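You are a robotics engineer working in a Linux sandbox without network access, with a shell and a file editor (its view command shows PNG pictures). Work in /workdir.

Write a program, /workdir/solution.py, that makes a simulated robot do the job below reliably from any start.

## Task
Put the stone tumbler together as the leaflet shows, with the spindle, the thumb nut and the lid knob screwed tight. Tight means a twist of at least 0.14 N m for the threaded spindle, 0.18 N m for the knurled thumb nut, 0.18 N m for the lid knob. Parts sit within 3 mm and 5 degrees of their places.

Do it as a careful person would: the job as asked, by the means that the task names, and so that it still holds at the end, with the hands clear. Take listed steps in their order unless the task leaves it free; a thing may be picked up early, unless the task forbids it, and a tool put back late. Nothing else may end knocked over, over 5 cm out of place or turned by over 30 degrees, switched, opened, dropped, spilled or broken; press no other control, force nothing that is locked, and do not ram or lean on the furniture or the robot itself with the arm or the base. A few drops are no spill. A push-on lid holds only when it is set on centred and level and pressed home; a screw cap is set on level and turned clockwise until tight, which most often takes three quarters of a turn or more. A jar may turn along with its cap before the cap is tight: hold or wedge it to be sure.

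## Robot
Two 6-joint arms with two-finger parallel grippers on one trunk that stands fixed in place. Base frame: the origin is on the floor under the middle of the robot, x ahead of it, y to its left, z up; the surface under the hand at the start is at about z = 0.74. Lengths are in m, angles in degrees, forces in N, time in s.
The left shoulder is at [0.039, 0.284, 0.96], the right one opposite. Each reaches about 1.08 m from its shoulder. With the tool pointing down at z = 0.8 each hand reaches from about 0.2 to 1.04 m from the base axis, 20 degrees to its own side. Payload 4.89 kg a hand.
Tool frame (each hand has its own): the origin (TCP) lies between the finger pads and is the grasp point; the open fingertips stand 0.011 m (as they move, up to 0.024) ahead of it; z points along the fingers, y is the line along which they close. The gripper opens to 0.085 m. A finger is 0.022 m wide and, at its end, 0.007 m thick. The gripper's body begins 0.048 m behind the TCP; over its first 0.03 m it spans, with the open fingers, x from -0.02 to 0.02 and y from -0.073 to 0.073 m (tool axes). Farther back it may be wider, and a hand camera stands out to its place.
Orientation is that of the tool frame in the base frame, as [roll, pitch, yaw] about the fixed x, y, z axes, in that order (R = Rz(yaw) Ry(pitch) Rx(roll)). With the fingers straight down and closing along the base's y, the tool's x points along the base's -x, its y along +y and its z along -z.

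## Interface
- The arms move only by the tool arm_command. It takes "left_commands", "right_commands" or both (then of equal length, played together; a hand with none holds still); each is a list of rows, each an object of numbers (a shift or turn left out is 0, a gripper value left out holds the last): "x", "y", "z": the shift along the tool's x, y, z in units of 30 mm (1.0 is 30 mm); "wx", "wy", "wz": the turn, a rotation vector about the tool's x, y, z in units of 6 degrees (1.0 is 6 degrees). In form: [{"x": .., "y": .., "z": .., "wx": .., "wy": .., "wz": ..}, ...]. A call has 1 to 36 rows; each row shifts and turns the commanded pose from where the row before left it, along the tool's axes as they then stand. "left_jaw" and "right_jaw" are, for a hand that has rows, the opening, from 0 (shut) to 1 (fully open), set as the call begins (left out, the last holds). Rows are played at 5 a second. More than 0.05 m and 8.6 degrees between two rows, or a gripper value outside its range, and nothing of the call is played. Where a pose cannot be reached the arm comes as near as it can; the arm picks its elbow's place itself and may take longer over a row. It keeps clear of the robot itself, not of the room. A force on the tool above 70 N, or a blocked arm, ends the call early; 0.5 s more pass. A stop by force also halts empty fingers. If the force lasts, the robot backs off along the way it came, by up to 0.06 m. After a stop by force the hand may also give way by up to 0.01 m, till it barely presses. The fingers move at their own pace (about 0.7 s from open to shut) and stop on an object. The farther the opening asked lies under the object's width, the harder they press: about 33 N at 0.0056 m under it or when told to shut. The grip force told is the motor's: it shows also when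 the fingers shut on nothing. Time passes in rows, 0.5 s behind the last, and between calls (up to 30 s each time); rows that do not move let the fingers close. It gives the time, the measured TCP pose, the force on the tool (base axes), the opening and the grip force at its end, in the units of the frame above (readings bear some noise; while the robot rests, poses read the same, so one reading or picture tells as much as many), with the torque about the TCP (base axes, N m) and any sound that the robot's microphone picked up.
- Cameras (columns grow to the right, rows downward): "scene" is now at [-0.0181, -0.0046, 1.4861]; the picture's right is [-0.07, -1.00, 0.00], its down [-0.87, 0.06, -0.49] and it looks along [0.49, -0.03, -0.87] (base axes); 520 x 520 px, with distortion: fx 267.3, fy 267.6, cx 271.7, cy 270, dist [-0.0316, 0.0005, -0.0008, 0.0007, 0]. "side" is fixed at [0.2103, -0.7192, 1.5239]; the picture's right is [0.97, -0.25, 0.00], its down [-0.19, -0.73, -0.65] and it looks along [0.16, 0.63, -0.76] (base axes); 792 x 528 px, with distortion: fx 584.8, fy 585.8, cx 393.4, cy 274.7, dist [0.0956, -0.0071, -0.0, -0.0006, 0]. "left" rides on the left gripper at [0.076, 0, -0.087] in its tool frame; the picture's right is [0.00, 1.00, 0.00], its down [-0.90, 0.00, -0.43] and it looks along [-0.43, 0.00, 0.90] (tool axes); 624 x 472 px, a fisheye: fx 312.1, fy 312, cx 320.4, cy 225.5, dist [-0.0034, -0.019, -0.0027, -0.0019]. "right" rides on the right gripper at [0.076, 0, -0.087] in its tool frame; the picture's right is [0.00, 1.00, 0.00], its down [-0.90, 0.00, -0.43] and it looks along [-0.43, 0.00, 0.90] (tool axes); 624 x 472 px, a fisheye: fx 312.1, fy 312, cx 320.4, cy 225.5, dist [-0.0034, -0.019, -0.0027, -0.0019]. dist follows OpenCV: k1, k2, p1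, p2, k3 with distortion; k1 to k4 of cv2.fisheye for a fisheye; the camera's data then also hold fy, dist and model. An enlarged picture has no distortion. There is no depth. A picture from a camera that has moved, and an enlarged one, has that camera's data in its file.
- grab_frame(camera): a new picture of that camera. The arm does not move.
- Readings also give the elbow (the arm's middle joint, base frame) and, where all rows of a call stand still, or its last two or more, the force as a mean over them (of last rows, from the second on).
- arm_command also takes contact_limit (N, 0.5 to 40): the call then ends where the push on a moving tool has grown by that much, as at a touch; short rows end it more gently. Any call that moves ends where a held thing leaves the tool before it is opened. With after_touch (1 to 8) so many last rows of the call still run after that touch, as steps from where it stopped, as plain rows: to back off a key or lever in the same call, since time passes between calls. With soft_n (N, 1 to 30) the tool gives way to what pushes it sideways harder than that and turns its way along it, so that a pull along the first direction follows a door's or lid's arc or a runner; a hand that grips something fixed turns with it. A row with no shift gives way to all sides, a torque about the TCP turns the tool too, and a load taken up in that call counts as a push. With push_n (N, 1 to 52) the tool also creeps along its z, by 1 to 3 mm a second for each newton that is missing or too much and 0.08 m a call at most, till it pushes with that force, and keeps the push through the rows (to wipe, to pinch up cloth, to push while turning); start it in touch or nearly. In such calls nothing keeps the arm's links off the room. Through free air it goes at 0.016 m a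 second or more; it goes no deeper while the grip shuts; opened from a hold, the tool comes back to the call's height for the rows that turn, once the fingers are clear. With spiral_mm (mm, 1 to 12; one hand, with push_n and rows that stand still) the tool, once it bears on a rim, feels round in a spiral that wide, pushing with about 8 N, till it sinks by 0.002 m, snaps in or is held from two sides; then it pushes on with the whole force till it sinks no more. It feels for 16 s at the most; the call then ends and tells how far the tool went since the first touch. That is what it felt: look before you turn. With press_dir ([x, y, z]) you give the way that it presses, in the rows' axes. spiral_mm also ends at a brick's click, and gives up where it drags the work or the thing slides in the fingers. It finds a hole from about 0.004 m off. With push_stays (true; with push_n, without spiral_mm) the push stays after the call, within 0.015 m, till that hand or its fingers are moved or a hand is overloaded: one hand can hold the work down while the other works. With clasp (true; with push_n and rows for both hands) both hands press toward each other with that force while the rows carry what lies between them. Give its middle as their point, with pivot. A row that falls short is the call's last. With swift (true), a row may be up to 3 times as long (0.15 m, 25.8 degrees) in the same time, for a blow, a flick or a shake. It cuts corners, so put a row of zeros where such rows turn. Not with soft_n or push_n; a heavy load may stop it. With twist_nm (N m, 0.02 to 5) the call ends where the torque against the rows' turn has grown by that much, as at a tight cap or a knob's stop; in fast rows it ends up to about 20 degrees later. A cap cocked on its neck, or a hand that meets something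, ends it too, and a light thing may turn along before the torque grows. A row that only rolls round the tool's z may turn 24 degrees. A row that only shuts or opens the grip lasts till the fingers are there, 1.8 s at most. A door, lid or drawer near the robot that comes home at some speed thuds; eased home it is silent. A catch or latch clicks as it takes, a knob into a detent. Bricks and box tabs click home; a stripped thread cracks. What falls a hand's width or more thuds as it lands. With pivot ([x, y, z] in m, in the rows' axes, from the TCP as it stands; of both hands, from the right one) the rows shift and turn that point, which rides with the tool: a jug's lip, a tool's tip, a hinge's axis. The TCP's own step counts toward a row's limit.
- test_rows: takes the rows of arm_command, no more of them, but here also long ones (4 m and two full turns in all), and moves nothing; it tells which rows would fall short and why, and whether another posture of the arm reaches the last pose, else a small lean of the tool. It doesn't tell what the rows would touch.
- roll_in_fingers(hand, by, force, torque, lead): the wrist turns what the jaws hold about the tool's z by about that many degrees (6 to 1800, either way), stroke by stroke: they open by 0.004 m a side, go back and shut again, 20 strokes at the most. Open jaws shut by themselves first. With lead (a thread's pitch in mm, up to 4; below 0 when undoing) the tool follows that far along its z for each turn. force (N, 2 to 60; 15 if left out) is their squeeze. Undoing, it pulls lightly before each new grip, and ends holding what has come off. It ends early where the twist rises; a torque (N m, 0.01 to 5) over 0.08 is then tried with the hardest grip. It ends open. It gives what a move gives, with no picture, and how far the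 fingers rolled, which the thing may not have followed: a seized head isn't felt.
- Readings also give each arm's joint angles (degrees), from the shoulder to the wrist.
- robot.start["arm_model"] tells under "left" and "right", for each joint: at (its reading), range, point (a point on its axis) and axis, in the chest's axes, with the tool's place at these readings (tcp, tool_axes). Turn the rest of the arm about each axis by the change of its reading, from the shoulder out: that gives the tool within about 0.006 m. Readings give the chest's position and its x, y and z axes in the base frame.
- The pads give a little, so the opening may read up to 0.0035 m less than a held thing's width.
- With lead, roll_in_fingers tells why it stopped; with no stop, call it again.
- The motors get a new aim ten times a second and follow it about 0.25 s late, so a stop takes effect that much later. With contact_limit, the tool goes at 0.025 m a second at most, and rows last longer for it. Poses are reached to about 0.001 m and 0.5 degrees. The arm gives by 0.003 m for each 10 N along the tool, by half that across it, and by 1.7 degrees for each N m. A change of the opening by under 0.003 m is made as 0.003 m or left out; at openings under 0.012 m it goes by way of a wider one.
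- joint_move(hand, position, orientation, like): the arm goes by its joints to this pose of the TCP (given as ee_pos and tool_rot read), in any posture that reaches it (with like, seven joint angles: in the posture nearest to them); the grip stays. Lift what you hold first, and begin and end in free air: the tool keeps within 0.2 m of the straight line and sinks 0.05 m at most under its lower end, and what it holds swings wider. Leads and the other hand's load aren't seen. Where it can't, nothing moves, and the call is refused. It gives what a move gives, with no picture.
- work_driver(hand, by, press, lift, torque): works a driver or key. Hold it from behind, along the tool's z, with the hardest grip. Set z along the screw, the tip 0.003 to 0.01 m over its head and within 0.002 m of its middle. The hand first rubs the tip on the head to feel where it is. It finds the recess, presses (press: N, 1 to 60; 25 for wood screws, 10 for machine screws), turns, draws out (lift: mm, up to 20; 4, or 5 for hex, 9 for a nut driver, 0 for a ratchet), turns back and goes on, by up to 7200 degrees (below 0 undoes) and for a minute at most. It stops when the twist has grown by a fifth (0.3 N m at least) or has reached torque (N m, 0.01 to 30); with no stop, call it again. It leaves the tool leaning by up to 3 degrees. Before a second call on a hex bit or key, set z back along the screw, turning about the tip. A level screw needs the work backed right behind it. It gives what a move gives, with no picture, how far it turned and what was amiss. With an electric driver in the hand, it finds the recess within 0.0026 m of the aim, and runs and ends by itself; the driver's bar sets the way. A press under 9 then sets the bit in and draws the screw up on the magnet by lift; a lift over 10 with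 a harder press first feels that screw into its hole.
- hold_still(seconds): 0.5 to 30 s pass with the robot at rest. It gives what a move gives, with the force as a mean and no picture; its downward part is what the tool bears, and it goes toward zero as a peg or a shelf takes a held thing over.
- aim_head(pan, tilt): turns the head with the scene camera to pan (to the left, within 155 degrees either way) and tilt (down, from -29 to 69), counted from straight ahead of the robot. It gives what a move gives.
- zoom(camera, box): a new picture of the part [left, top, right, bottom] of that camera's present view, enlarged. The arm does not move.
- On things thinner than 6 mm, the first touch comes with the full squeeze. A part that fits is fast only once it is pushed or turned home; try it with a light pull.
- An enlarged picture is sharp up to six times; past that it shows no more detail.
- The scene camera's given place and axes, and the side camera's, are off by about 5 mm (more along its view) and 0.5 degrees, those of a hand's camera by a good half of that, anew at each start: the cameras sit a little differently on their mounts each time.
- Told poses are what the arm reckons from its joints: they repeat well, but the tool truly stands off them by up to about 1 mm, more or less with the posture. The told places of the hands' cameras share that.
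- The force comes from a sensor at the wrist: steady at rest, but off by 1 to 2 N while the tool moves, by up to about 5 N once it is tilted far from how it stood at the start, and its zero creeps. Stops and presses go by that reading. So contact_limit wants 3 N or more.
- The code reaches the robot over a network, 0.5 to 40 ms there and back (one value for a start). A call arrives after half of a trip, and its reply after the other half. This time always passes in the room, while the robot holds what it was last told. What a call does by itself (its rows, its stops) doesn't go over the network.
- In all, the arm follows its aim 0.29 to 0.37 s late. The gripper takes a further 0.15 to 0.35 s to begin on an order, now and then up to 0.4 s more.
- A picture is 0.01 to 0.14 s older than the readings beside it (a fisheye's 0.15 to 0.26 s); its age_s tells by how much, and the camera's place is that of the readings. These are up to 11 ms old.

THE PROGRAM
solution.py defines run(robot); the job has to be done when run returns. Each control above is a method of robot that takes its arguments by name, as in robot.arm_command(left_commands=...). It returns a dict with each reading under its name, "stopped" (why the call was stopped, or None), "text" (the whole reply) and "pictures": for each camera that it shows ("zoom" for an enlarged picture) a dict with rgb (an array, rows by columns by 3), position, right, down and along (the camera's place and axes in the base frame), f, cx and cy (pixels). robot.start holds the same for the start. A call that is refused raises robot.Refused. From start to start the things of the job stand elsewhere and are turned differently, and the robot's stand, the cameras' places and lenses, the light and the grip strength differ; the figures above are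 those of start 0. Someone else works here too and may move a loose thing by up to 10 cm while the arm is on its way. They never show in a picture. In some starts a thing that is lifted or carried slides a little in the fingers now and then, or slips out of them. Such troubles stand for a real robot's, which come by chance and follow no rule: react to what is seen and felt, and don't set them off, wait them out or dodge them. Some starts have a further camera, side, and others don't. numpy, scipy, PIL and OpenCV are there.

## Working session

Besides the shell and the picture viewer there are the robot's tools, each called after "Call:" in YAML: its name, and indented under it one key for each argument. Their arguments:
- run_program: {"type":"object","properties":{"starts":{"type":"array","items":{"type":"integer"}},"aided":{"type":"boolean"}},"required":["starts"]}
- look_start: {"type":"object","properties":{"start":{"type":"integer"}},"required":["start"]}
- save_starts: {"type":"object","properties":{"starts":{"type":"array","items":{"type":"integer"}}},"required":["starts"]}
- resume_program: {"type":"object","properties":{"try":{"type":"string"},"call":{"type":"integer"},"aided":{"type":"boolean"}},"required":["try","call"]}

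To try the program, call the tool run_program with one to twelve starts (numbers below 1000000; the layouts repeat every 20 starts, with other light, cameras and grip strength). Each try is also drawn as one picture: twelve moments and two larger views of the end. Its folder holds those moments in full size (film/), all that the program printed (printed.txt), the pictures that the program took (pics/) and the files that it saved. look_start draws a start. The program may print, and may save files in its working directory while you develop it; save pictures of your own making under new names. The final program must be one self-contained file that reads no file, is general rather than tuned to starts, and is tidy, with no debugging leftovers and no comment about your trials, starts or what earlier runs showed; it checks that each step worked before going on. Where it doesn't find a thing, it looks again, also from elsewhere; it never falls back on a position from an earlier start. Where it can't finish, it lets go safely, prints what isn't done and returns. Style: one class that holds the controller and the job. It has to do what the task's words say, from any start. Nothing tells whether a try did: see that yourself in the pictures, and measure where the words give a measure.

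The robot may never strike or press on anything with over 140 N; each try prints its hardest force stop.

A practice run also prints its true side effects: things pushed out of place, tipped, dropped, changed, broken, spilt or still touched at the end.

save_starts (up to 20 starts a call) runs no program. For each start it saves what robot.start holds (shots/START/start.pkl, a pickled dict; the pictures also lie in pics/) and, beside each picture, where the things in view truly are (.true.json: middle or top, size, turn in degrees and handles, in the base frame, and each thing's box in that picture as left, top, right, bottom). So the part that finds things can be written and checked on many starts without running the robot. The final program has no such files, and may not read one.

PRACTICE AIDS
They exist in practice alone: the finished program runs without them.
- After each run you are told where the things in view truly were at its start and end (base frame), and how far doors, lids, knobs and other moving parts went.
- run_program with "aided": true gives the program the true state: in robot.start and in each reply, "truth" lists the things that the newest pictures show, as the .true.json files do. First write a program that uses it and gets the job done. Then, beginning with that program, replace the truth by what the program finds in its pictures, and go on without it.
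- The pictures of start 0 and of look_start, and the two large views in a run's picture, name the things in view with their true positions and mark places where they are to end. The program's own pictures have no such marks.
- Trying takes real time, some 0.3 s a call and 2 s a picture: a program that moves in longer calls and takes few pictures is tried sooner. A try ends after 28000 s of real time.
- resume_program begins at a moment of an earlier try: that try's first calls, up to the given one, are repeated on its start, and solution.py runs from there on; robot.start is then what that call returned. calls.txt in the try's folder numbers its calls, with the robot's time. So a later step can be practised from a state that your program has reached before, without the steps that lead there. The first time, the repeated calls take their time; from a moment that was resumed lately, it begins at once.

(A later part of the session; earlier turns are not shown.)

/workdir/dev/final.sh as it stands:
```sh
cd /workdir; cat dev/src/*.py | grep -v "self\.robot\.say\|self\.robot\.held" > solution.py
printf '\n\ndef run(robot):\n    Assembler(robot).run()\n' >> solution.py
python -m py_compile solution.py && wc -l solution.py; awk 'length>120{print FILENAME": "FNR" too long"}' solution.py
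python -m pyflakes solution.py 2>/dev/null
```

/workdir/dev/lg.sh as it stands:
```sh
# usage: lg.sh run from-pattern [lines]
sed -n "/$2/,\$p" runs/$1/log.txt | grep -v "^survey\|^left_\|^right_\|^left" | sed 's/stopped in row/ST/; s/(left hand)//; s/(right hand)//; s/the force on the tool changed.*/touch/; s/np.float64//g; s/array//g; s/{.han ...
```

```bash
cd /workdir && sh dev/lg.sh 041_start91 "^standing" 60 150 | grep -v "^#.*w 0.085" | head -44
```

```text
standing 0.46
lying 0.62
inspect lid knob (([ 0.4858, -0.0707, 0.74 ]), (19.200000000000003)) truth ([0.479, -0.072, 0.757], 127)
grip shift yaw 19 tilt 36 room 0.0080
#25 t1104 r n23 [ 0.4999 -0.0653 0.8097] [ 19. -12. 34.] F [-1.1, 0.8, -0.1] Mz 0.17 w 0.0473 
#26 t1108 r n15 [ 0.5001 -0.0656 0.7674] [ 19. -12. 34.] F [-1.1, 0.3, -0.3] Mz 0.14 w 0.0473 {'cl': 5} 
#27 t1109 r n2 [ 0.5006 -0.0655 0.7671] [ 19. -12. 34.] F [0.3, 0.1, 2.1] Mz 0.14 w 0.0307 
release [ 0.4679 -0.2024 0.7761] [ 30. -18. 31.] room 0.0122
#29 t1116 r n22 [ 0.4681 -0.2024 0.8007] [ 30. -18. 31.] F [-1.2, 0.8, -0.2] Mz 0.19 w 0.0307 
#30 t1119 r n16 [ 0.4681 -0.2027 0.775 ] [ 30. -18. 31.] F [-1.1, 0.8, -0.5] Mz 0.17 w 0.03 {'cl': 4} ST 10 : touch
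#31 t1120 r n2 [ 0.4679 -0.2029 0.7762] [ 30. -18. 31.] F [-0.9, 0.8, -0.6] Mz 0.16 w 0.0467 
#32 t1122 r n5 [ 0.4679 -0.2023 0.8033] [ 30. -18. 31.] F [-0.7, 1.0, -0.4] Mz 0.18 w 0.0467 
standing 0.75
inspect lid knob (([ 0.415, -0.221, 0.749]), 0.0) truth ([0.415, -0.221, 0.759], 180)
grip stand yaw 300 tilt 55 room 0.0130
#40 t1137 r n31 [ 0.4218 -0.2316 0.8028] [-60. 47. 27.] F [-0.7, -0.5, -2.2] Mz -0.08 w 0.0473 
#41 t1140 r n11 [ 0.4214 -0.2316 0.773 ] [-60. 47. 27.] F [-0.1, -0.5, -2.3] Mz 0.0 w 0.0473 {'cl': 5} 
#42 t1142 r n2 [ 0.4214 -0.2316 0.7731] [-60. 47. 27.] F [-0.1, -0.5, -2.4] Mz -0.02 w 0.0312 
release [ 0.4475 -0.2586 0.777 ] [-60. -30. -18.] room 0.0132
#44 t1149 r n31 [ 0.4474 -0.2587 0.8019] [-60. -30. -17.] F [-0.9, 1.1, 1.3] Mz -0.07 w 0.0307 
#45 t1152 r n16 [ 0.4483 -0.2589 0.7776] [-60. -30. -17.] F [-1.3, 1.1, 1.6] Mz -0.01 w 0.0307 {'cl': 4} ST 10 : touch
#46 t1153 r n2 [ 0.4473 -0.2587 0.7777] [-60. -30. -17.] F [-1.6, 0.4, 1.8] Mz 0.02 w 0.0473 
#47 t1155 r n5 [ 0.4472 -0.2589 0.8047] [-60. -30. -17.] F [-1.0, 1.0, 0.9] Mz -0.06 w 0.0473 
standing 0.41
lying 0.59
inspect lid knob (([ 0.4558, -0.2677, 0.749 ]), (-60.0)) truth ([0.456, -0.268, 0.764], 87)
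grip stand yaw -60 tilt 55 room 0.0130
#55 t1172 r n31 [ 0.4643 -0.2831 0.8139] [-60. 48. 27.] F [-0.3, -0.7, -2.5] Mz -0.04 w 0.0473 
#56 t1175 r n15 [ 0.4638 -0.2839 0.7738] [-60. 48. 27.] F [-0.4, -0.3, -2.1] Mz -0.02 w 0.0473 {'cl': 5} 
#57 t1176 r n2 [ 0.4638 -0.2839 0.7735] [-60. 48. 27.] F [0.4, -0.3, -1.8] Mz 0.05 w 0.0307 
release [ 0.4498 -0.2925 0.777 ] [-60. -30. -18.] room 0.0184
#59 t1183 r n25 [ 0.4493 -0.2927 0.8023] [-60. -30. -18.] F [-1.0, 0.9, 1.3] Mz -0.06 w 0.0307 
#60 t1185 r n16 [ 0.4501 -0.2922 0.777 ] [-60. -30. -18.] F [-0.9, 0.7, 0.9] Mz -0.07 w 0.0307 {'cl': 4} ST 9 : touch
#61 t1187 r n2 [ 0.45 -0.2923 0.777 ] [-60. -30. -18.] F [-0.8, 1.1, 1.1] Mz -0.09 w 0.0473 
#62 t1188 r n5 [ 0.4496 -0.2924 0.8052] [-60. -30. -18.] F [-1.3, 0.5, 1.0] Mz -0.03 w 0.0473 
standing 0.94
inspect lid knob (([ 0.4545, -0.2997, 0.749 ]), None) truth ([0.454, -0.3, 0.759], 0)
grip fit yaw 0 tilt 0 room 0.0130
#70 t1202 r n16 [ 0.4547 -0.2999 0.8114] [-0. -0. 0.] F [-0.6, -0.3, -0.4] Mz -0.02 w 0.0473 
#71 t1206 r n13 [ 0.4543 -0.2997 0.7778] [-0. -0. 0.] F [-0.6, -0.5, -0.1] Mz -0.03 w 0.0473 {'cl': 5} 
#72 t1208 r n2 [ 0.4543 -0.2997 0.7779] [-0. -0. 0.] F [-0.5, -0.4, -0.1] Mz -0.03 w 0.0315 
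#73 t1212 r n19 [ 0.4616 -0.0363 0.9857] [-0. 0. 0.] F [-0.2, -0.6, -1.1] Mz -0.02 w 0.0315 
sight lid knob [ 0.3859 -0.0379 0.906 ] 0.94
sight lid knob [ 0.3855 -0.0376 0.853 ] 0.89
```

```bash
cd /workdir && sh dev/final.sh && cp -r dev/src /tmp/src_042 && diff /tmp/final_035.py solution.py; grep -n "say\|held(\|STATE\|INJECT\|open(" solution.py
```

```text
1137 solution.py
```

```bash
cd /workdir; cp -r dev/src /tmp/src_042; cp solution.py /tmp/final_042.py; diff /tmp/final_035.py solution.py; python - <<'EOF'
import ast,re
src=open('solution.py').read(); t=ast.parse(src)
names=[n.name for n in ast.walk(t) if isinstance(n,ast.FunctionDef)]+[x.id for n in t.body if isinstance(n,ast.Assign) for g in n.targets for x in ast.walk(g) if isinstance(x,ast.Name)]
print('used once:',[n for n in names if len(re.findall(r'\b%s\b'%n,src))<2])
for f in ast.walk(t):
    if isinstance(f,ast.FunctionDef):
        st={x.id for x in ast.walk(f) if isinstance(x,ast.Name) and isinstance(x.ctx,ast.Store)}|{a.arg for a in f.args.args}
        ld={x.id for x in ast.walk(f) if isinstance(x,ast.Name) and isinstance(x.ctx,ast.Load)}
        if st-ld-{'_','self'}: print(f.name,st-ld)
attrs=set(re.findall(r'self\.(\w+)',src)); print('attrs once:',[a for a in attrs if len(re.findall(r'\b%s\b'%a,src))<2])
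EOF
```

```text
29a30
> DUSK = 20  # added to pixel values, so that grain in the dark counts for little
68c69
<             tint=(0.57, 0.85))
---
>             tint=(0.53, 0.85))
73,74c74,75
< LID = kind('lid', 'right', [(0.069, 0.003), (0.015, 0.016)], 0.030, 0.005, 0.906)
< KNOB = kind('lid knob', 'right', [(0.0155, 0.0178)], 0.031, 0.005, 0.922, slack=0.01, tint=(0.87, 0.05),
---
> LID = kind('lid', 'right', [(0.069, 0.003), (0.015, 0.016)], 0.030, 0.005, 0.906, tint=(-0.08, -0.03))
> KNOB = kind('lid knob', 'right', [(0.0155, 0.0178)], 0.031, 0.005, 0.922, slack=0.01, tint=(0.8, 0.06),
183c184
<         self.arm_error = {hand: np.zeros(3) for hand in HANDS}
---
>         self.gains = {hand: np.ones(3) for hand in HANDS}
312c313
<         view = Record(rgb=told['rgb'].astype(np.float32), told=self.told_pose(told),
---
>         view = Record(rgb=np.float32(np.minimum(told['rgb'] * self.gains[hand], 255)), told=self.told_pose(told),
317c318
<         """Takes the working hand's camera over a disc, as straight over it as shows it all."""
---
>         """Takes the working hand's camera over a disc, as straight over it as shows it all and keeps it clear."""
322c323,324
<         for lean in (0, 10, 20, 30):
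---
>         blocks = self.obstacles() if self.boards else []
>         for rise, lean in product((0., 0.05, 0.1), (0, 10, 20, 30)):
324,330c326,330
<             place = eye - axes @ self.mount[self.hand][0]
<             if self.in_reach(self.hand, place, axes):
<                 break
<         else:
<             return None
<         self.travel(self.hand, place, axes, FULL_JAW)
<         return self.look(self.hand, centre, radius)
---
>             place = eye + UP * rise - axes @ self.mount[self.hand][0]
>             if self.room_for(place, axes, FULL_JAW, blocks) > 0.008 and self.in_reach(self.hand, place, axes):
>                 self.travel(self.hand, place, axes, FULL_JAW)
>                 return self.look(self.hand, centre, radius)
>         return None
347c347
<         return np.log(rgb + 20) @ np.float32(mix).T, inside
---
>         return np.log(rgb + DUSK) @ np.float32(mix).T, inside
431c431
<         """Where a sheet of tones shows a part's stuff: its tint, and for steel the glints of coils and threads."""
---
>         """Where a sheet of tones shows a part's stuff: its tint, and for steel its glints and the spindle's shine."""
436,438c436,442
<         span = (cv2.morphologyEx(brightness, cv2.MORPH_CLOSE, brush)
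<                 - cv2.morphologyEx(brightness, cv2.MORPH_OPEN, brush))
<         return np.clip((span - 0.04) / 0.25, 0, 1) * self.likeness(sheet, part.tint)
---
>         glints = (cv2.morphologyEx(brightness, cv2.MORPH_CLOSE, brush)
>                   - cv2.morphologyEx(brightness, cv2.MORPH_OPEN, brush) - 0.04) / 0.25
>         if part is SPINDLE:
>             smooth = cv2.GaussianBlur(brightness, (0, 0), 1.0)
>             brush = np.ones((int(0.025 / sheet.cell) | 1,) * 2, np.uint8)
>             glints = np.maximum(glints, cv2.morphologyEx(smooth, cv2.MORPH_TOPHAT, brush) / 0.4)
>         return np.clip(glints, 0, 1) * self.likeness(sheet, part.tint)
496c500
<             return sheet, 1.45 * spread_over(self.stuff(sheet, part), disc / disc.sum()), heading
---
>             return sheet, 1.75 * spread_over(self.stuff(sheet, part), disc / disc.sum()), heading
502c506
<             shape *= 2.2 if part is SPINDLE else 1.
---
>             shape *= 1.9 if part is SPINDLE else 1.
528c532,535
<         """Fits the working hand's camera mount and the base's place to three views of the bare base."""
---
>         """Fits the working hand's camera mount and the base's place to three views of the bare base.
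> 
>         The grey disc on the base gives the camera's white balance.
>         """
552c559,560
<         self.mount_error[hand] = fit[:6]
---
>         grey = np.exp(self.sheet(view, centre, 0.012, 0.002).image.mean(axis=(0, 1))) - DUSK
>         self.mount_error[hand], self.gains[hand] = fit[:6], self.gains[hand] * grey.max() / grey
609c617
<             if score > 0.33:
---
>             if score > 0.35:
631c639
<         """Looks for a part that can be gripped, on its own board and then all over the table.
---
>         """Looks for a part that can be gripped, on its own board, all over the table and behind the tumbler.
639a648
>         views += [(hand, at_height(self.base.centre, BOARD) + AHEAD * 0.2) for hand in (own, other)]
670c679
<         return max((plate for plate in plates if outside(plate, point) < 0), key=lambda plate: plate.top)
---
>         return max((plate for plate in plates if outside(plate, point) < 0.004), key=lambda plate: plate.top)
726c735
<         return min(np.maximum(outside(box, points), points[:, 2] - box.top).min() for box in blocks)
---
>         return min((np.maximum(outside(box, points), points[:, 2] - box.top).min() for box in blocks), default=1.)
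739,740c748,752
<     def grips(thing, play=JAW_PLAY):
<         """The ways to take hold of a thing, each with its cost and what is done with the thing next."""
---
>     def grips(thing, play=JAW_PLAY, aside=0., rise=0.):
>         """The ways to take hold of a thing, each with its cost and what is done with the thing next.
> 
>         A grip that is aside from its proper spot, or raised over it, will only do for a shift.
>         """
746c758
<                      for turn in range(0, 360, 90 if part is SPRING else 180) for tilt in (0, -15, 15, -28, 28)]
---
>                      for turn in range(0, 360, 90 if part is SPRING else 180) for tilt in (0, -15, 15, -28, 28, 36)]
754c766
<             tip = thing.foot + UP * HALF_FINGER * abs(np.sin(slant))
---
>             tip = thing.foot + UP * (HALF_FINGER * abs(np.sin(slant)) + rise) + turned(z=yaw) @ AHEAD * aside
760a773
>             purpose = 'shift' if aside or rise else purpose
772c785,788
<         """The best grip on a thing, unlike those that have just failed. Where room is short the fingers open less."""
---
>         """The best grip on a thing, unlike those that have just failed, if there is room for one.
> 
>         Where room is short the fingers open less, and then also take the thing off its middle.
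>         """
775,781c791,802
<         grips = [*self.grips(thing), *self.grips(thing, JAW_PLAY / 2)]
<         for grip in grips:
<             grip.room = min(self.room_for(grip.place, grip.axes, grip.opening, blocks),
<                             grip.opening - grip.width - 0.003)
<             grip.cost += sum(0.02 * np.exp(-np.sum((grip.axes - failed.axes) ** 2))
<                              for failed in self.failed_grips if apart(grip.place, failed.place) < 0.02)
<         return self.best_of(grips)
---
>         for offsets in ([(0., 0.)], product((-0.007, 0., 0.007), (0., 0.003))):
>             grips = [grip for play, offset in product((JAW_PLAY, JAW_PLAY / 2), offsets)
>                      for grip in self.grips(thing, play, *offset)]
>             for grip in grips:
>                 grip.room = min(self.room_for(grip.place, grip.axes, grip.opening, blocks),
>                                 grip.opening - grip.width - 0.003)
>                 grip.cost += sum(0.02 * np.exp(-np.sum((grip.axes - failed.axes) ** 2))
>                                  for failed in self.failed_grips if apart(grip.place, failed.place) < 0.02)
>             best = self.best_of(grips)
>             if best:
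>                 return best
>         return None
used once: ['__init__']
attrs once: []
```

```bash
cd /workdir; cmp solution.py /tmp/final_042.py && echo same; wc -l solution.py; python -c "import ast;ast.parse(open('solution.py').read())"; ls
```

```text
same
1137 solution.py
__pycache__
dev
my
pics
runs
shots
solution.py
start0
```

```bash
cd /workdir; sed -n 1,400p solution.py
```

```text
"""Puts the stone tumbler together: springs, deck, spindle, bowl, washer, nut, lid and knob.

Lengths are in metres and angles in degrees. A pose is a pair of place and axes. A thing is a
part at a place: its foot, its heading if it lies on its side, and whether it stands crooked.
"""
from itertools import product
from types import SimpleNamespace as Record

import cv2
import numpy as np
from scipy.optimize import least_squares
from scipy.spatial.transform import Rotation

HANDS = ('left', 'right')
SIDE = {'left': 1, 'right': -1}
OTHER = {'left': 'right', 'right': 'left'}
AHEAD, LEFT, UP = FLAT = np.eye(3)
DOWN = np.diag([-1., 1., -1.])
STILL = [{'x': 0.}] * 2

FULL_JAW = 0.085
HALF_FINGER = 0.011
WRIST = 0.242  # from the TCP back to the wrist
ELBOW_ROOM = 0.48  # how far a wrist may go to either side of the tumbler
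TILTS = (-40, 55)  # the hand's greatest tilts close over the table
JAW_PLAY = 0.016  # how much wider than a part the fingers open
STROKE = 240  # the wrist's roll in one grip on a threaded part
SURVEYED = 0.23  # half the side of the square that one survey covers
CLEAR = 0.42  # the least clarity at which a known circle counts as seen
DUSK = 20  # added to pixel values, so that grain in the dark counts for little
TRIES = 8

# The levels of the tops of things, and the kit's sizes; circles are (radius, height).
TABLE, BOARD, RIM, BASE, PEG_TOP = 0.740, 0.749, 0.752, 0.800, 0.811
HALF_BOARD = {'left': (0.155, 0.115), 'right': (0.155, 0.125)}
HALF_BASE = 0.075
BOWL_WALL, BOWL_HELD = 0.0655, 0.0637
PEG_CORNER = np.array([0.038, 0.038, 0.])
BASE_DISC, BASE_PEG = (0.024, 0.002), (0.0056, 0.0092)

# Mixes of log colours: as they are; brightness, redness and yellowness; greenness.
COLOURS = np.eye(3)
TONES = np.array([[1 / 3, 1 / 3, 1 / 3], [1, -1, 0], [0, 1, -1]])
GREEN = np.array([[-1., 1., 0.]])


def kind(name, side, rings, width, tip, seat, slack=0.004, tint=(0.02, 0.02), lying=(), ends=(0,),
         pitch=0., thread=0., tight=0.):
    """A part.

    side: the hand on whose board it comes; rings: its circles as (radius, height over its foot),
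    the widest first; width, tip: its width where it is gripped, and the fingertips' height there;
    seat: its foot's height when in place; slack: how far over that it may be let go;
    tint: its redness and yellowness; lying: its outline on its side, as (from, to, half width);
    ends: the ways from its heading in which it may be stood up;
    pitch, thread: its thread's pitch and travel; tight: the twist in N m that it needs.
    """
    return Record(name=name, side=side, rings=rings, width=width, tip=tip, seat=seat, slack=slack, tint=tint,
                  lying=lying, ends=ends, pitch=pitch, thread=thread, tight=tight, radius=rings[0][0],
                  height=max(height for _, height in rings), crown=max(ring for ring in rings if ring[0] < 0.02))


SPRING = kind('spring', 'left', [(0.0087, 0.032), (0.006, 0.032)], 0.0185, 0.014, 0.800, slack=0.0077,
              lying=[(-0.016, 0.016, 0.0095)], ends=(0, 180))
DECK = kind('deck', 'left', [(0.066, 0.0145), (0.015, 0.029), (0.003, 0.042)], 0.030, 0.0185, 0.822)
SPINDLE = kind('spindle', 'left', [(0.0132, 0.0167), (0.0021, 0.0818)], 0.0265, 0.0115, 0.853, slack=0.0097,
               lying=[(-0.009, 0.009, 0.0135), (0.009, 0.073, 0.0037)], pitch=0.00125, thread=0.0075, tight=0.14)
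BOWL = kind('bowl', 'right', [(0.0682, 0.0685), (0.0645, 0.0685), (0.0195, 0.0455)], 0.005, 0.049, 0.837,
            tint=(0.53, 0.85))
WASHER = kind('washer', 'right', [(0.015, 0.009), (0.0045, 0.009)], 0.030, 0.002, 0.8828,
              lying=[(-0.0045, 0.0045, 0.015)], ends=(0, 180))
NUT = kind('thumb nut', 'right', [(0.0137, 0.012)], 0.027, 0.003, 0.892, slack=0.02, tint=(0.23, 0.83),
           lying=[(-0.006, 0.006, 0.0137)], ends=(0, 180), pitch=0.00125, thread=0.007, tight=0.18)
LID = kind('lid', 'right', [(0.069, 0.003), (0.015, 0.016)], 0.030, 0.005, 0.906, tint=(-0.08, -0.03))
KNOB = kind('lid knob', 'right', [(0.0155, 0.0178)], 0.031, 0.005, 0.922, slack=0.01, tint=(0.8, 0.06),
            lying=[(-0.01, 0.01, 0.0155)], pitch=0.001, thread=0.003, tight=0.18)
# A knob with its hole up takes two quarter turns; for the first it counts as a lying thing.
UPTURNED_KNOB = kind(KNOB.name, KNOB.side, KNOB.rings, KNOB.width, KNOB.tip, KNOB.seat,
                     lying=[(-0.0155, 0.0155, 0.0105)], ends=range(0, 360, 30))
STEPS = [SPRING] * 4 + [DECK, SPINDLE, BOWL, WASHER, NUT, LID, KNOB]
PLAINEST_FIRST = [BOWL, DECK, LID, SPINDLE, KNOB, NUT, WASHER, SPRING]


def unit(vector):
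    return vector / np.linalg.norm(vector)


def at_height(point, z):
    return np.array([point[0], point[1], z])


def apart(first, second):
    """The level distance between points."""
    return np.linalg.norm((first - second)[..., :2], axis=-1)


def wrapped(angle, period=360):
    return (angle + period / 2) % period - period / 2


def turned(x=0., y=0., z=0.):
    """The rotation matrix of a rotation vector."""
    return Rotation.from_rotvec([x, y, z], degrees=True).as_matrix()


def facing(yaw=0., lean_x=0., lean_y=0.):
    """Tool axes: fingers down, turned about the vertical, then leant."""
    return turned(lean_x, lean_y) @ turned(z=yaw) @ DOWN


def tilted(yaw, tilt):
    """Tool axes tilted about the line along which the fingers close; above 0 the camera goes up."""
    return facing(yaw) @ turned(y=tilt)


def angles_of(axes):
    """The inverse of facing."""
    hinge = np.cross(-UP, axes[:, 2])
    size = np.linalg.norm(hinge)
    lean = hinge / max(size, 1e-9) * np.degrees(np.arctan2(size, -axes[2, 2]))
    rest = turned(*lean).T @ axes @ DOWN
    return np.array([np.degrees(np.arctan2(rest[1, 0], rest[0, 0])), lean[0], lean[1]])


def circle(count):
    angle = np.arange(count) * 2 * np.pi / count
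    return np.c_[np.cos(angle), np.sin(angle), np.zeros(count)]


def grid(half, cell):
    steps = np.arange(-round(half / cell), round(half / cell) + 1) * cell
    return np.meshgrid(steps, steps)


def spread_over(image, kernel):
    return cv2.filter2D(np.float32(image), -1, np.float32(kernel), borderType=cv2.BORDER_CONSTANT)


def pegs_of(centre, yaw):
    """The four corners at which the springs stand."""
    return [centre + turned(z=yaw + 90 * quarter) @ PEG_CORNER for quarter in range(4)]


def seen_at(view, points, z):
    """Where a view's rays through points meet the level z."""
    rays = points - view.place
    return view.place + rays * (z - view.place[2]) / rays[..., 2:]


def thing_at(part, foot, heading=None, crooked=False):
    return Record(part=part, foot=foot, heading=heading, crooked=crooked)


def block(centre, top, half=(0., 0.), yaw=0., radius=0.):
    """An upright box with rounded corners; with no sides it is a cylinder."""
    return Record(centre=centre, top=top, half=np.array(half), axes=turned(z=yaw), yaw=yaw, radius=radius)


def outside(box, points):
    """The level distance of points from a block, below 0 inside it."""
    over = np.abs((points - box.centre) @ box.axes[:, :2]) - box.half
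    return np.linalg.norm(np.maximum(over, 0), axis=-1) + np.minimum(over.max(-1), 0) - box.radius


def finger_reach(opening):
    """How far the fingertips stand ahead of the TCP."""
    return np.interp(opening, [0.018, 0.027, 0.04, 0.06, FULL_JAW], [0.0241, 0.0236, 0.0223, 0.0187, 0.011])


class Assembler:
    """The controller of both arms and the job that they do. A step that fails raises RuntimeError."""

    def __init__(self, robot):
        self.robot = robot
        self.now = dict(robot.start)
        self.aim = {hand: self.pose(hand) for hand in HANDS}
        self.lens = robot.start['pictures']
        self.mount, self.shoulder = {}, {}
        for hand in HANDS:
            (place, axes), (eye, eye_axes) = self.pose(hand), self.told_pose(self.lens[hand])
            self.mount[hand] = axes.T @ (eye - place), axes.T @ eye_axes
            self.shoulder[hand] = np.add(self.now['arm_model'][hand]['point'][0], self.now['chest position'])
        self.mount_error = {hand: np.zeros(6) for hand in HANDS}
        self.gains = {hand: np.ones(3) for hand in HANDS}
        self.hand = None
        self.base = None
        self.boards = {}
        self.loose = []
        self.placed = []
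        self.load = None
        self.failed_grips = []
        self.knob_heading = 0.

    # ---------------------------------------------------------------- moving

    def pose(self, hand):
        turn = Rotation.from_euler('xyz', self.now[hand + '_tool_rot'], degrees=True)
        return np.array(self.now[hand + '_ee_pos']), turn.as_matrix()

    def rows(self, hand, way, step, swing):
        """Rows that lead a hand through the poses of way, easing in and out of each."""
        place, axes = self.aim[hand]
        rows = []
        for goal, goal_axes in way:
            start, first, last = place, angles_of(axes), angles_of(goal_axes)
            length = max(np.linalg.norm(goal - start) / step, np.linalg.norm(last - first) / swing)
            count = max(1, int(np.ceil(1.5 * length)))
            for share in np.arange(1, count + 1) / count:
                share = share * share * (3 - 2 * share)
                next_place = start + share * (goal - start)
                next_axes = facing(*(first + share * (last - first)))
                shift = axes.T @ (next_place - place) / 0.03
                turn = Rotation.from_matrix(axes.T @ next_axes).as_rotvec(degrees=True) / 6
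                rows.append(dict(zip(('x', 'y', 'z', 'wx', 'wy', 'wz'), map(float, (*shift, *turn)))))
                place, axes = next_place, next_axes
        return rows

    def play(self, hand, rows, jaw=None, **options):
        """Plays rows on one hand; gives why they were stopped, or None."""
        if jaw is not None:
            options[hand + '_jaw'] = float(np.clip(jaw / FULL_JAW, 0, 1))
        for first in range(0, len(rows), 36):
            self.now.update(self.robot.arm_command(**{hand + '_commands': rows[first:first + 36]}, **options))
            if self.now['stopped']:
                break
        lost = self.load and self.now[self.hand + '_grip_width'] < 0.5 * self.load.part.width
        if lost or self.now['stopped'] or 'push_n' in options:
            self.aim[hand] = self.pose(hand)
        if lost:
            name, self.load = self.load.part.name, None
            raise RuntimeError(f'the {name} left the fingers')
        return self.now['stopped']

    def move(self, hand, *way, jaw=None, step=0.04, swing=7., **options):
        """Goes through poses and comes to rest; gives why it did not get there, or None."""
        goal, goal_axes = way[-1]
        for poses in (way, way[-1:]):
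            stopped = self.play(hand, self.rows(hand, poses, step, swing) + STILL, jaw, **options)
            if stopped:
                return stopped
            place, axes = self.aim[hand] = self.pose(hand)
            if np.linalg.norm(place - goal) < 0.003 and np.abs(axes - goal_axes).max() < 0.04:
                self.aim[hand] = (goal + place) / 2, facing(*(angles_of(goal_axes) + angles_of(axes)) / 2)
                return None
        return 'it fell short'

    def feel_to(self, hand, place, force=5):
        """Goes slowly to a place or to the first touch; gives how far short of it the hand is."""
        self.move(hand, (place, self.aim[hand][1]), step=0.005, contact_limit=force)
        return np.linalg.norm(self.pose(hand)[0] - place)

    def way_to(self, hand, goal, goal_axes):
        """The poses that lead to a goal over the top of everything, or with a load just over what is in the way."""
        place, axes = self.aim[hand]
        if self.load and hand == self.hand:
            level = self.carry_level(goal, goal_axes)
        else:
            level = max(self.tumbler_top(), self.top_of(self.loose)) + 0.043
        way = [(at_height(place, level), axes)] if place[2] < level - 0.002 else []
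        way += [(at_height(goal, level), goal_axes)] if goal[2] < level - 0.002 else []
        return way + [(goal, goal_axes)]

    def travel(self, hand, goal, goal_axes, jaw=None):
        stopped = self.move(hand, *self.way_to(hand, goal, goal_axes), jaw=jaw)
        if stopped:
            raise RuntimeError(f'the {hand} hand did not get through: {stopped}')

    def has_elbow_room(self, hand, place, axes):
        """Whether the arm keeps off its own shoulder, the table top and the table's ends at this pose."""
        wrist = place - axes[:, 2] * WRIST
        outward = (wrist - self.shoulder[hand])[:2]
        return (np.linalg.norm(outward) > 0.285 and axes[:2, 2] @ unit(outward) < 0.6
                and abs(angles_of(axes)[0]) < 170
                and (self.base is None or abs(wrist[1] - self.base.centre[1]) < ELBOW_ROOM))

    def in_reach(self, hand, place, axes):
        if not self.has_elbow_room(hand, place, axes):
            return False
        rows = self.rows(hand, self.way_to(hand, place, axes), 0.3, 45)
        return not any('fall short' in key for key in self.robot.test_rows(**{hand + '_commands': rows}))

    def set_jaw(self, hand, opening):
        self.play(hand, STILL, opening)
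        return self.now[hand + '_grip_width']

    def park(self, hand):
        middle = self.base.centre[1] if self.base else 0.
        self.travel(hand, np.array([0.48, middle + SIDE[hand] * 0.38, 1.1]), DOWN, FULL_JAW)

    def work_with(self, hand):
        """Makes this the working hand and gets the other one out of its way."""
        if hand != self.hand:
            self.park(OTHER[hand])
            self.hand = hand

    # --------------------------------------------------------------- looking

    @staticmethod
    def told_pose(picture):
        return np.array(picture['position']), np.column_stack([picture[key] for key in ('right', 'down', 'along')])

    def look(self, hand, centre, radius, axes=FLAT):
        """An enlarged picture of a disc in space, by a hand's camera."""
        lens, (place, tool), (eye, eye_axes) = self.lens[hand], self.pose(hand), self.mount[hand]
        rays = (centre + radius * circle(16) @ axes.T - place - tool @ eye) @ tool @ eye_axes
        across = np.hypot(rays[:, 0], rays[:, 1])
        pixels = rays[:, :2] * (lens['f'] * np.arctan2(across, rays[:, 2]) / across)[:, None]
        pixels += [lens['cx'], lens['cy']]
        size = np.array(lens['rgb'].shape[1::-1])
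        low = np.clip(pixels.min(0), 0, size - 40)
        high = np.clip(pixels.max(0), low + 40, size)
        told = self.robot.zoom(camera=hand, box=[int(edge) for edge in (*low, *high)])['pictures']['zoom']
        view = Record(rgb=np.float32(np.minimum(told['rgb'] * self.gains[hand], 255)), told=self.told_pose(told),
                      matrix=np.array([[told['f'], 0, told['cx']], [0, told['f'], told['cy']], [0, 0, 1]]))
        return self.corrected(view, self.mount_error[hand])

    def look_down(self, centre, radius, distance):
        """Takes the working hand's camera over a disc, as straight over it as shows it all and keeps it clear."""
        eye = centre + UP * distance - AHEAD * max(0., radius - 0.3 * distance)
        if self.base:
            aside = eye[1] - self.base.centre[1]
            eye -= LEFT * np.sign(aside) * max(0., abs(aside) - ELBOW_ROOM + 0.005)
        blocks = self.obstacles() if self.boards else []
        for rise, lean in product((0., 0.05, 0.1), (0, 10, 20, 30)):
            axes = facing(lean_y=lean)
            place = eye + UP * rise - axes @ self.mount[self.hand][0]
            if self.room_for(place, axes, FULL_JAW, blocks) > 0.008 and self.in_reach(self.hand, place, axes):
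                self.travel(self.hand, place, axes, FULL_JAW)
                return self.look(self.hand, centre, radius)
        return None

    @staticmethod
    def corrected(view, error):
        """The view with its camera's pose put right by an error in mm and degrees."""
        place, axes = view.told
        view.place, view.axes = place + axes @ error[:3] / 1000, axes @ turned(*error[3:])
        return view

    @staticmethod
    def sample(view, points, mix=COLOURS):
        """Log colours at points in space, mixed into channels, and which points are in the picture."""
        pixels = (points - view.place) @ view.axes @ view.matrix.T
        pixels = (pixels[..., :2] / np.maximum(pixels[..., 2:], 1e-6)).astype(np.float32)
        rgb = cv2.remap(view.rgb, pixels[..., 0], pixels[..., 1], cv2.INTER_LINEAR,
                        borderMode=cv2.BORDER_REPLICATE)
        inside = np.all((pixels > 1) & (pixels < np.array(view.rgb.shape[1::-1]) - 2), axis=-1)
        return np.log(rgb + DUSK) @ np.float32(mix).T, inside

    def sheet(self, view, centre, half, cell, axes=FLAT, mix=COLOURS):
        """The view redrawn on a plane, with columns along the plane's x and rows along its y."""
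        x, y = grid(half, cell)
        points = centre + x[..., None] * axes[:, 0] + y[..., None] * axes[:, 1]
        image, inside = self.sample(view, points, mix)
        return Record(image=image, inside=inside, points=points, cell=cell, off=np.hypot(x, y))

    @staticmethod
    def ring_map(sheet, radius):
        """How much of a circle of this radius is drawn round each cell, from -1 to 1."""
        gy, gx = np.gradient(cv2.GaussianBlur(sheet.image, (0, 0), 1.0).reshape(sheet.image.shape), axis=(0, 1))
        weight = sheet.inside / ((gx * gx + gy * gy).sum(-1) + 0.02 ** 2)
        x, y = grid(radius + 4 * sheet.cell, sheet.cell)
        band = np.exp(-0.5 * ((np.hypot(x, y) - radius) / sheet.cell) ** 2)
        band, twice = band / band.sum(), 2 * np.arctan2(y, x)
        return (spread_over((gx * gx - gy * gy).sum(-1) * weight, band * np.cos(twice))
                + spread_over((2 * gx * gy).sum(-1) * weight, band * np.sin(twice)))

    def trace(self, view, centre, radius, reach, mix=COLOURS):
        """Rays, in the camera's axes, through the strongest edge within reach of a level circle."""
        spokes = circle(90)
        offsets = np.linspace(-1.5 * reach, 1.5 * reach, 61)
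        strip, inside = self.sample(view, centre + spokes[:, None] * (radius + offsets)[:, None], mix)
        pixel = np.linalg.norm(centre - view.place) / view.matrix[0, 0]
        blur = max(1.0, 1.2 * pixel / (offsets[1] - offsets[0]))
        strip = cv2.GaussianBlur(strip, (0, 0), blur, sigmaY=0.6).reshape(strip.shape)
        slope = np.linalg.norm(np.gradient(strip, axis=1), axis=-1) * blur
        best = np.argmax(slope * np.exp(-0.5 * (offsets / reach) ** 2), axis=1)
        clear = inside.all(axis=1) & (slope[np.arange(90), best] > 0.012)
        points = centre + spokes * (radius + offsets[best])[:, None]
        return (points[clear] - view.place) @ view.axes

    @staticmethod
    def gaps(view, rays, centre, radius):
        """By how many mm each ray passes outside a level circle."""
        hits = seen_at(view, view.place + rays @ view.axes.T, centre[2])
        return (apart(hits, centre) - radius) * 1000

    def best_rings(self, view, rings, foot, search, mix=COLOURS, rises=(0.,)):
        """Seeks an upright round thing by its circles, given as (radius, height over its foot).

        It is sought within search of foot, at each of the rises over it.
        Gives its foot to the nearest cell and how clearly the circles show there, up to 1.
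        """
        widest = rings[0][0]
        cell = np.clip(0.0003, widest / 90, widest / 20)
        x, y = grid(search, cell)
        best = foot, 0.
        for rise in rises:
            score = np.hypot(x, y) <= search
            for radius, height in rings:
                sheet = self.sheet(view, foot + UP * (rise + height), search + radius + 6 * cell, cell, mix=mix)
```

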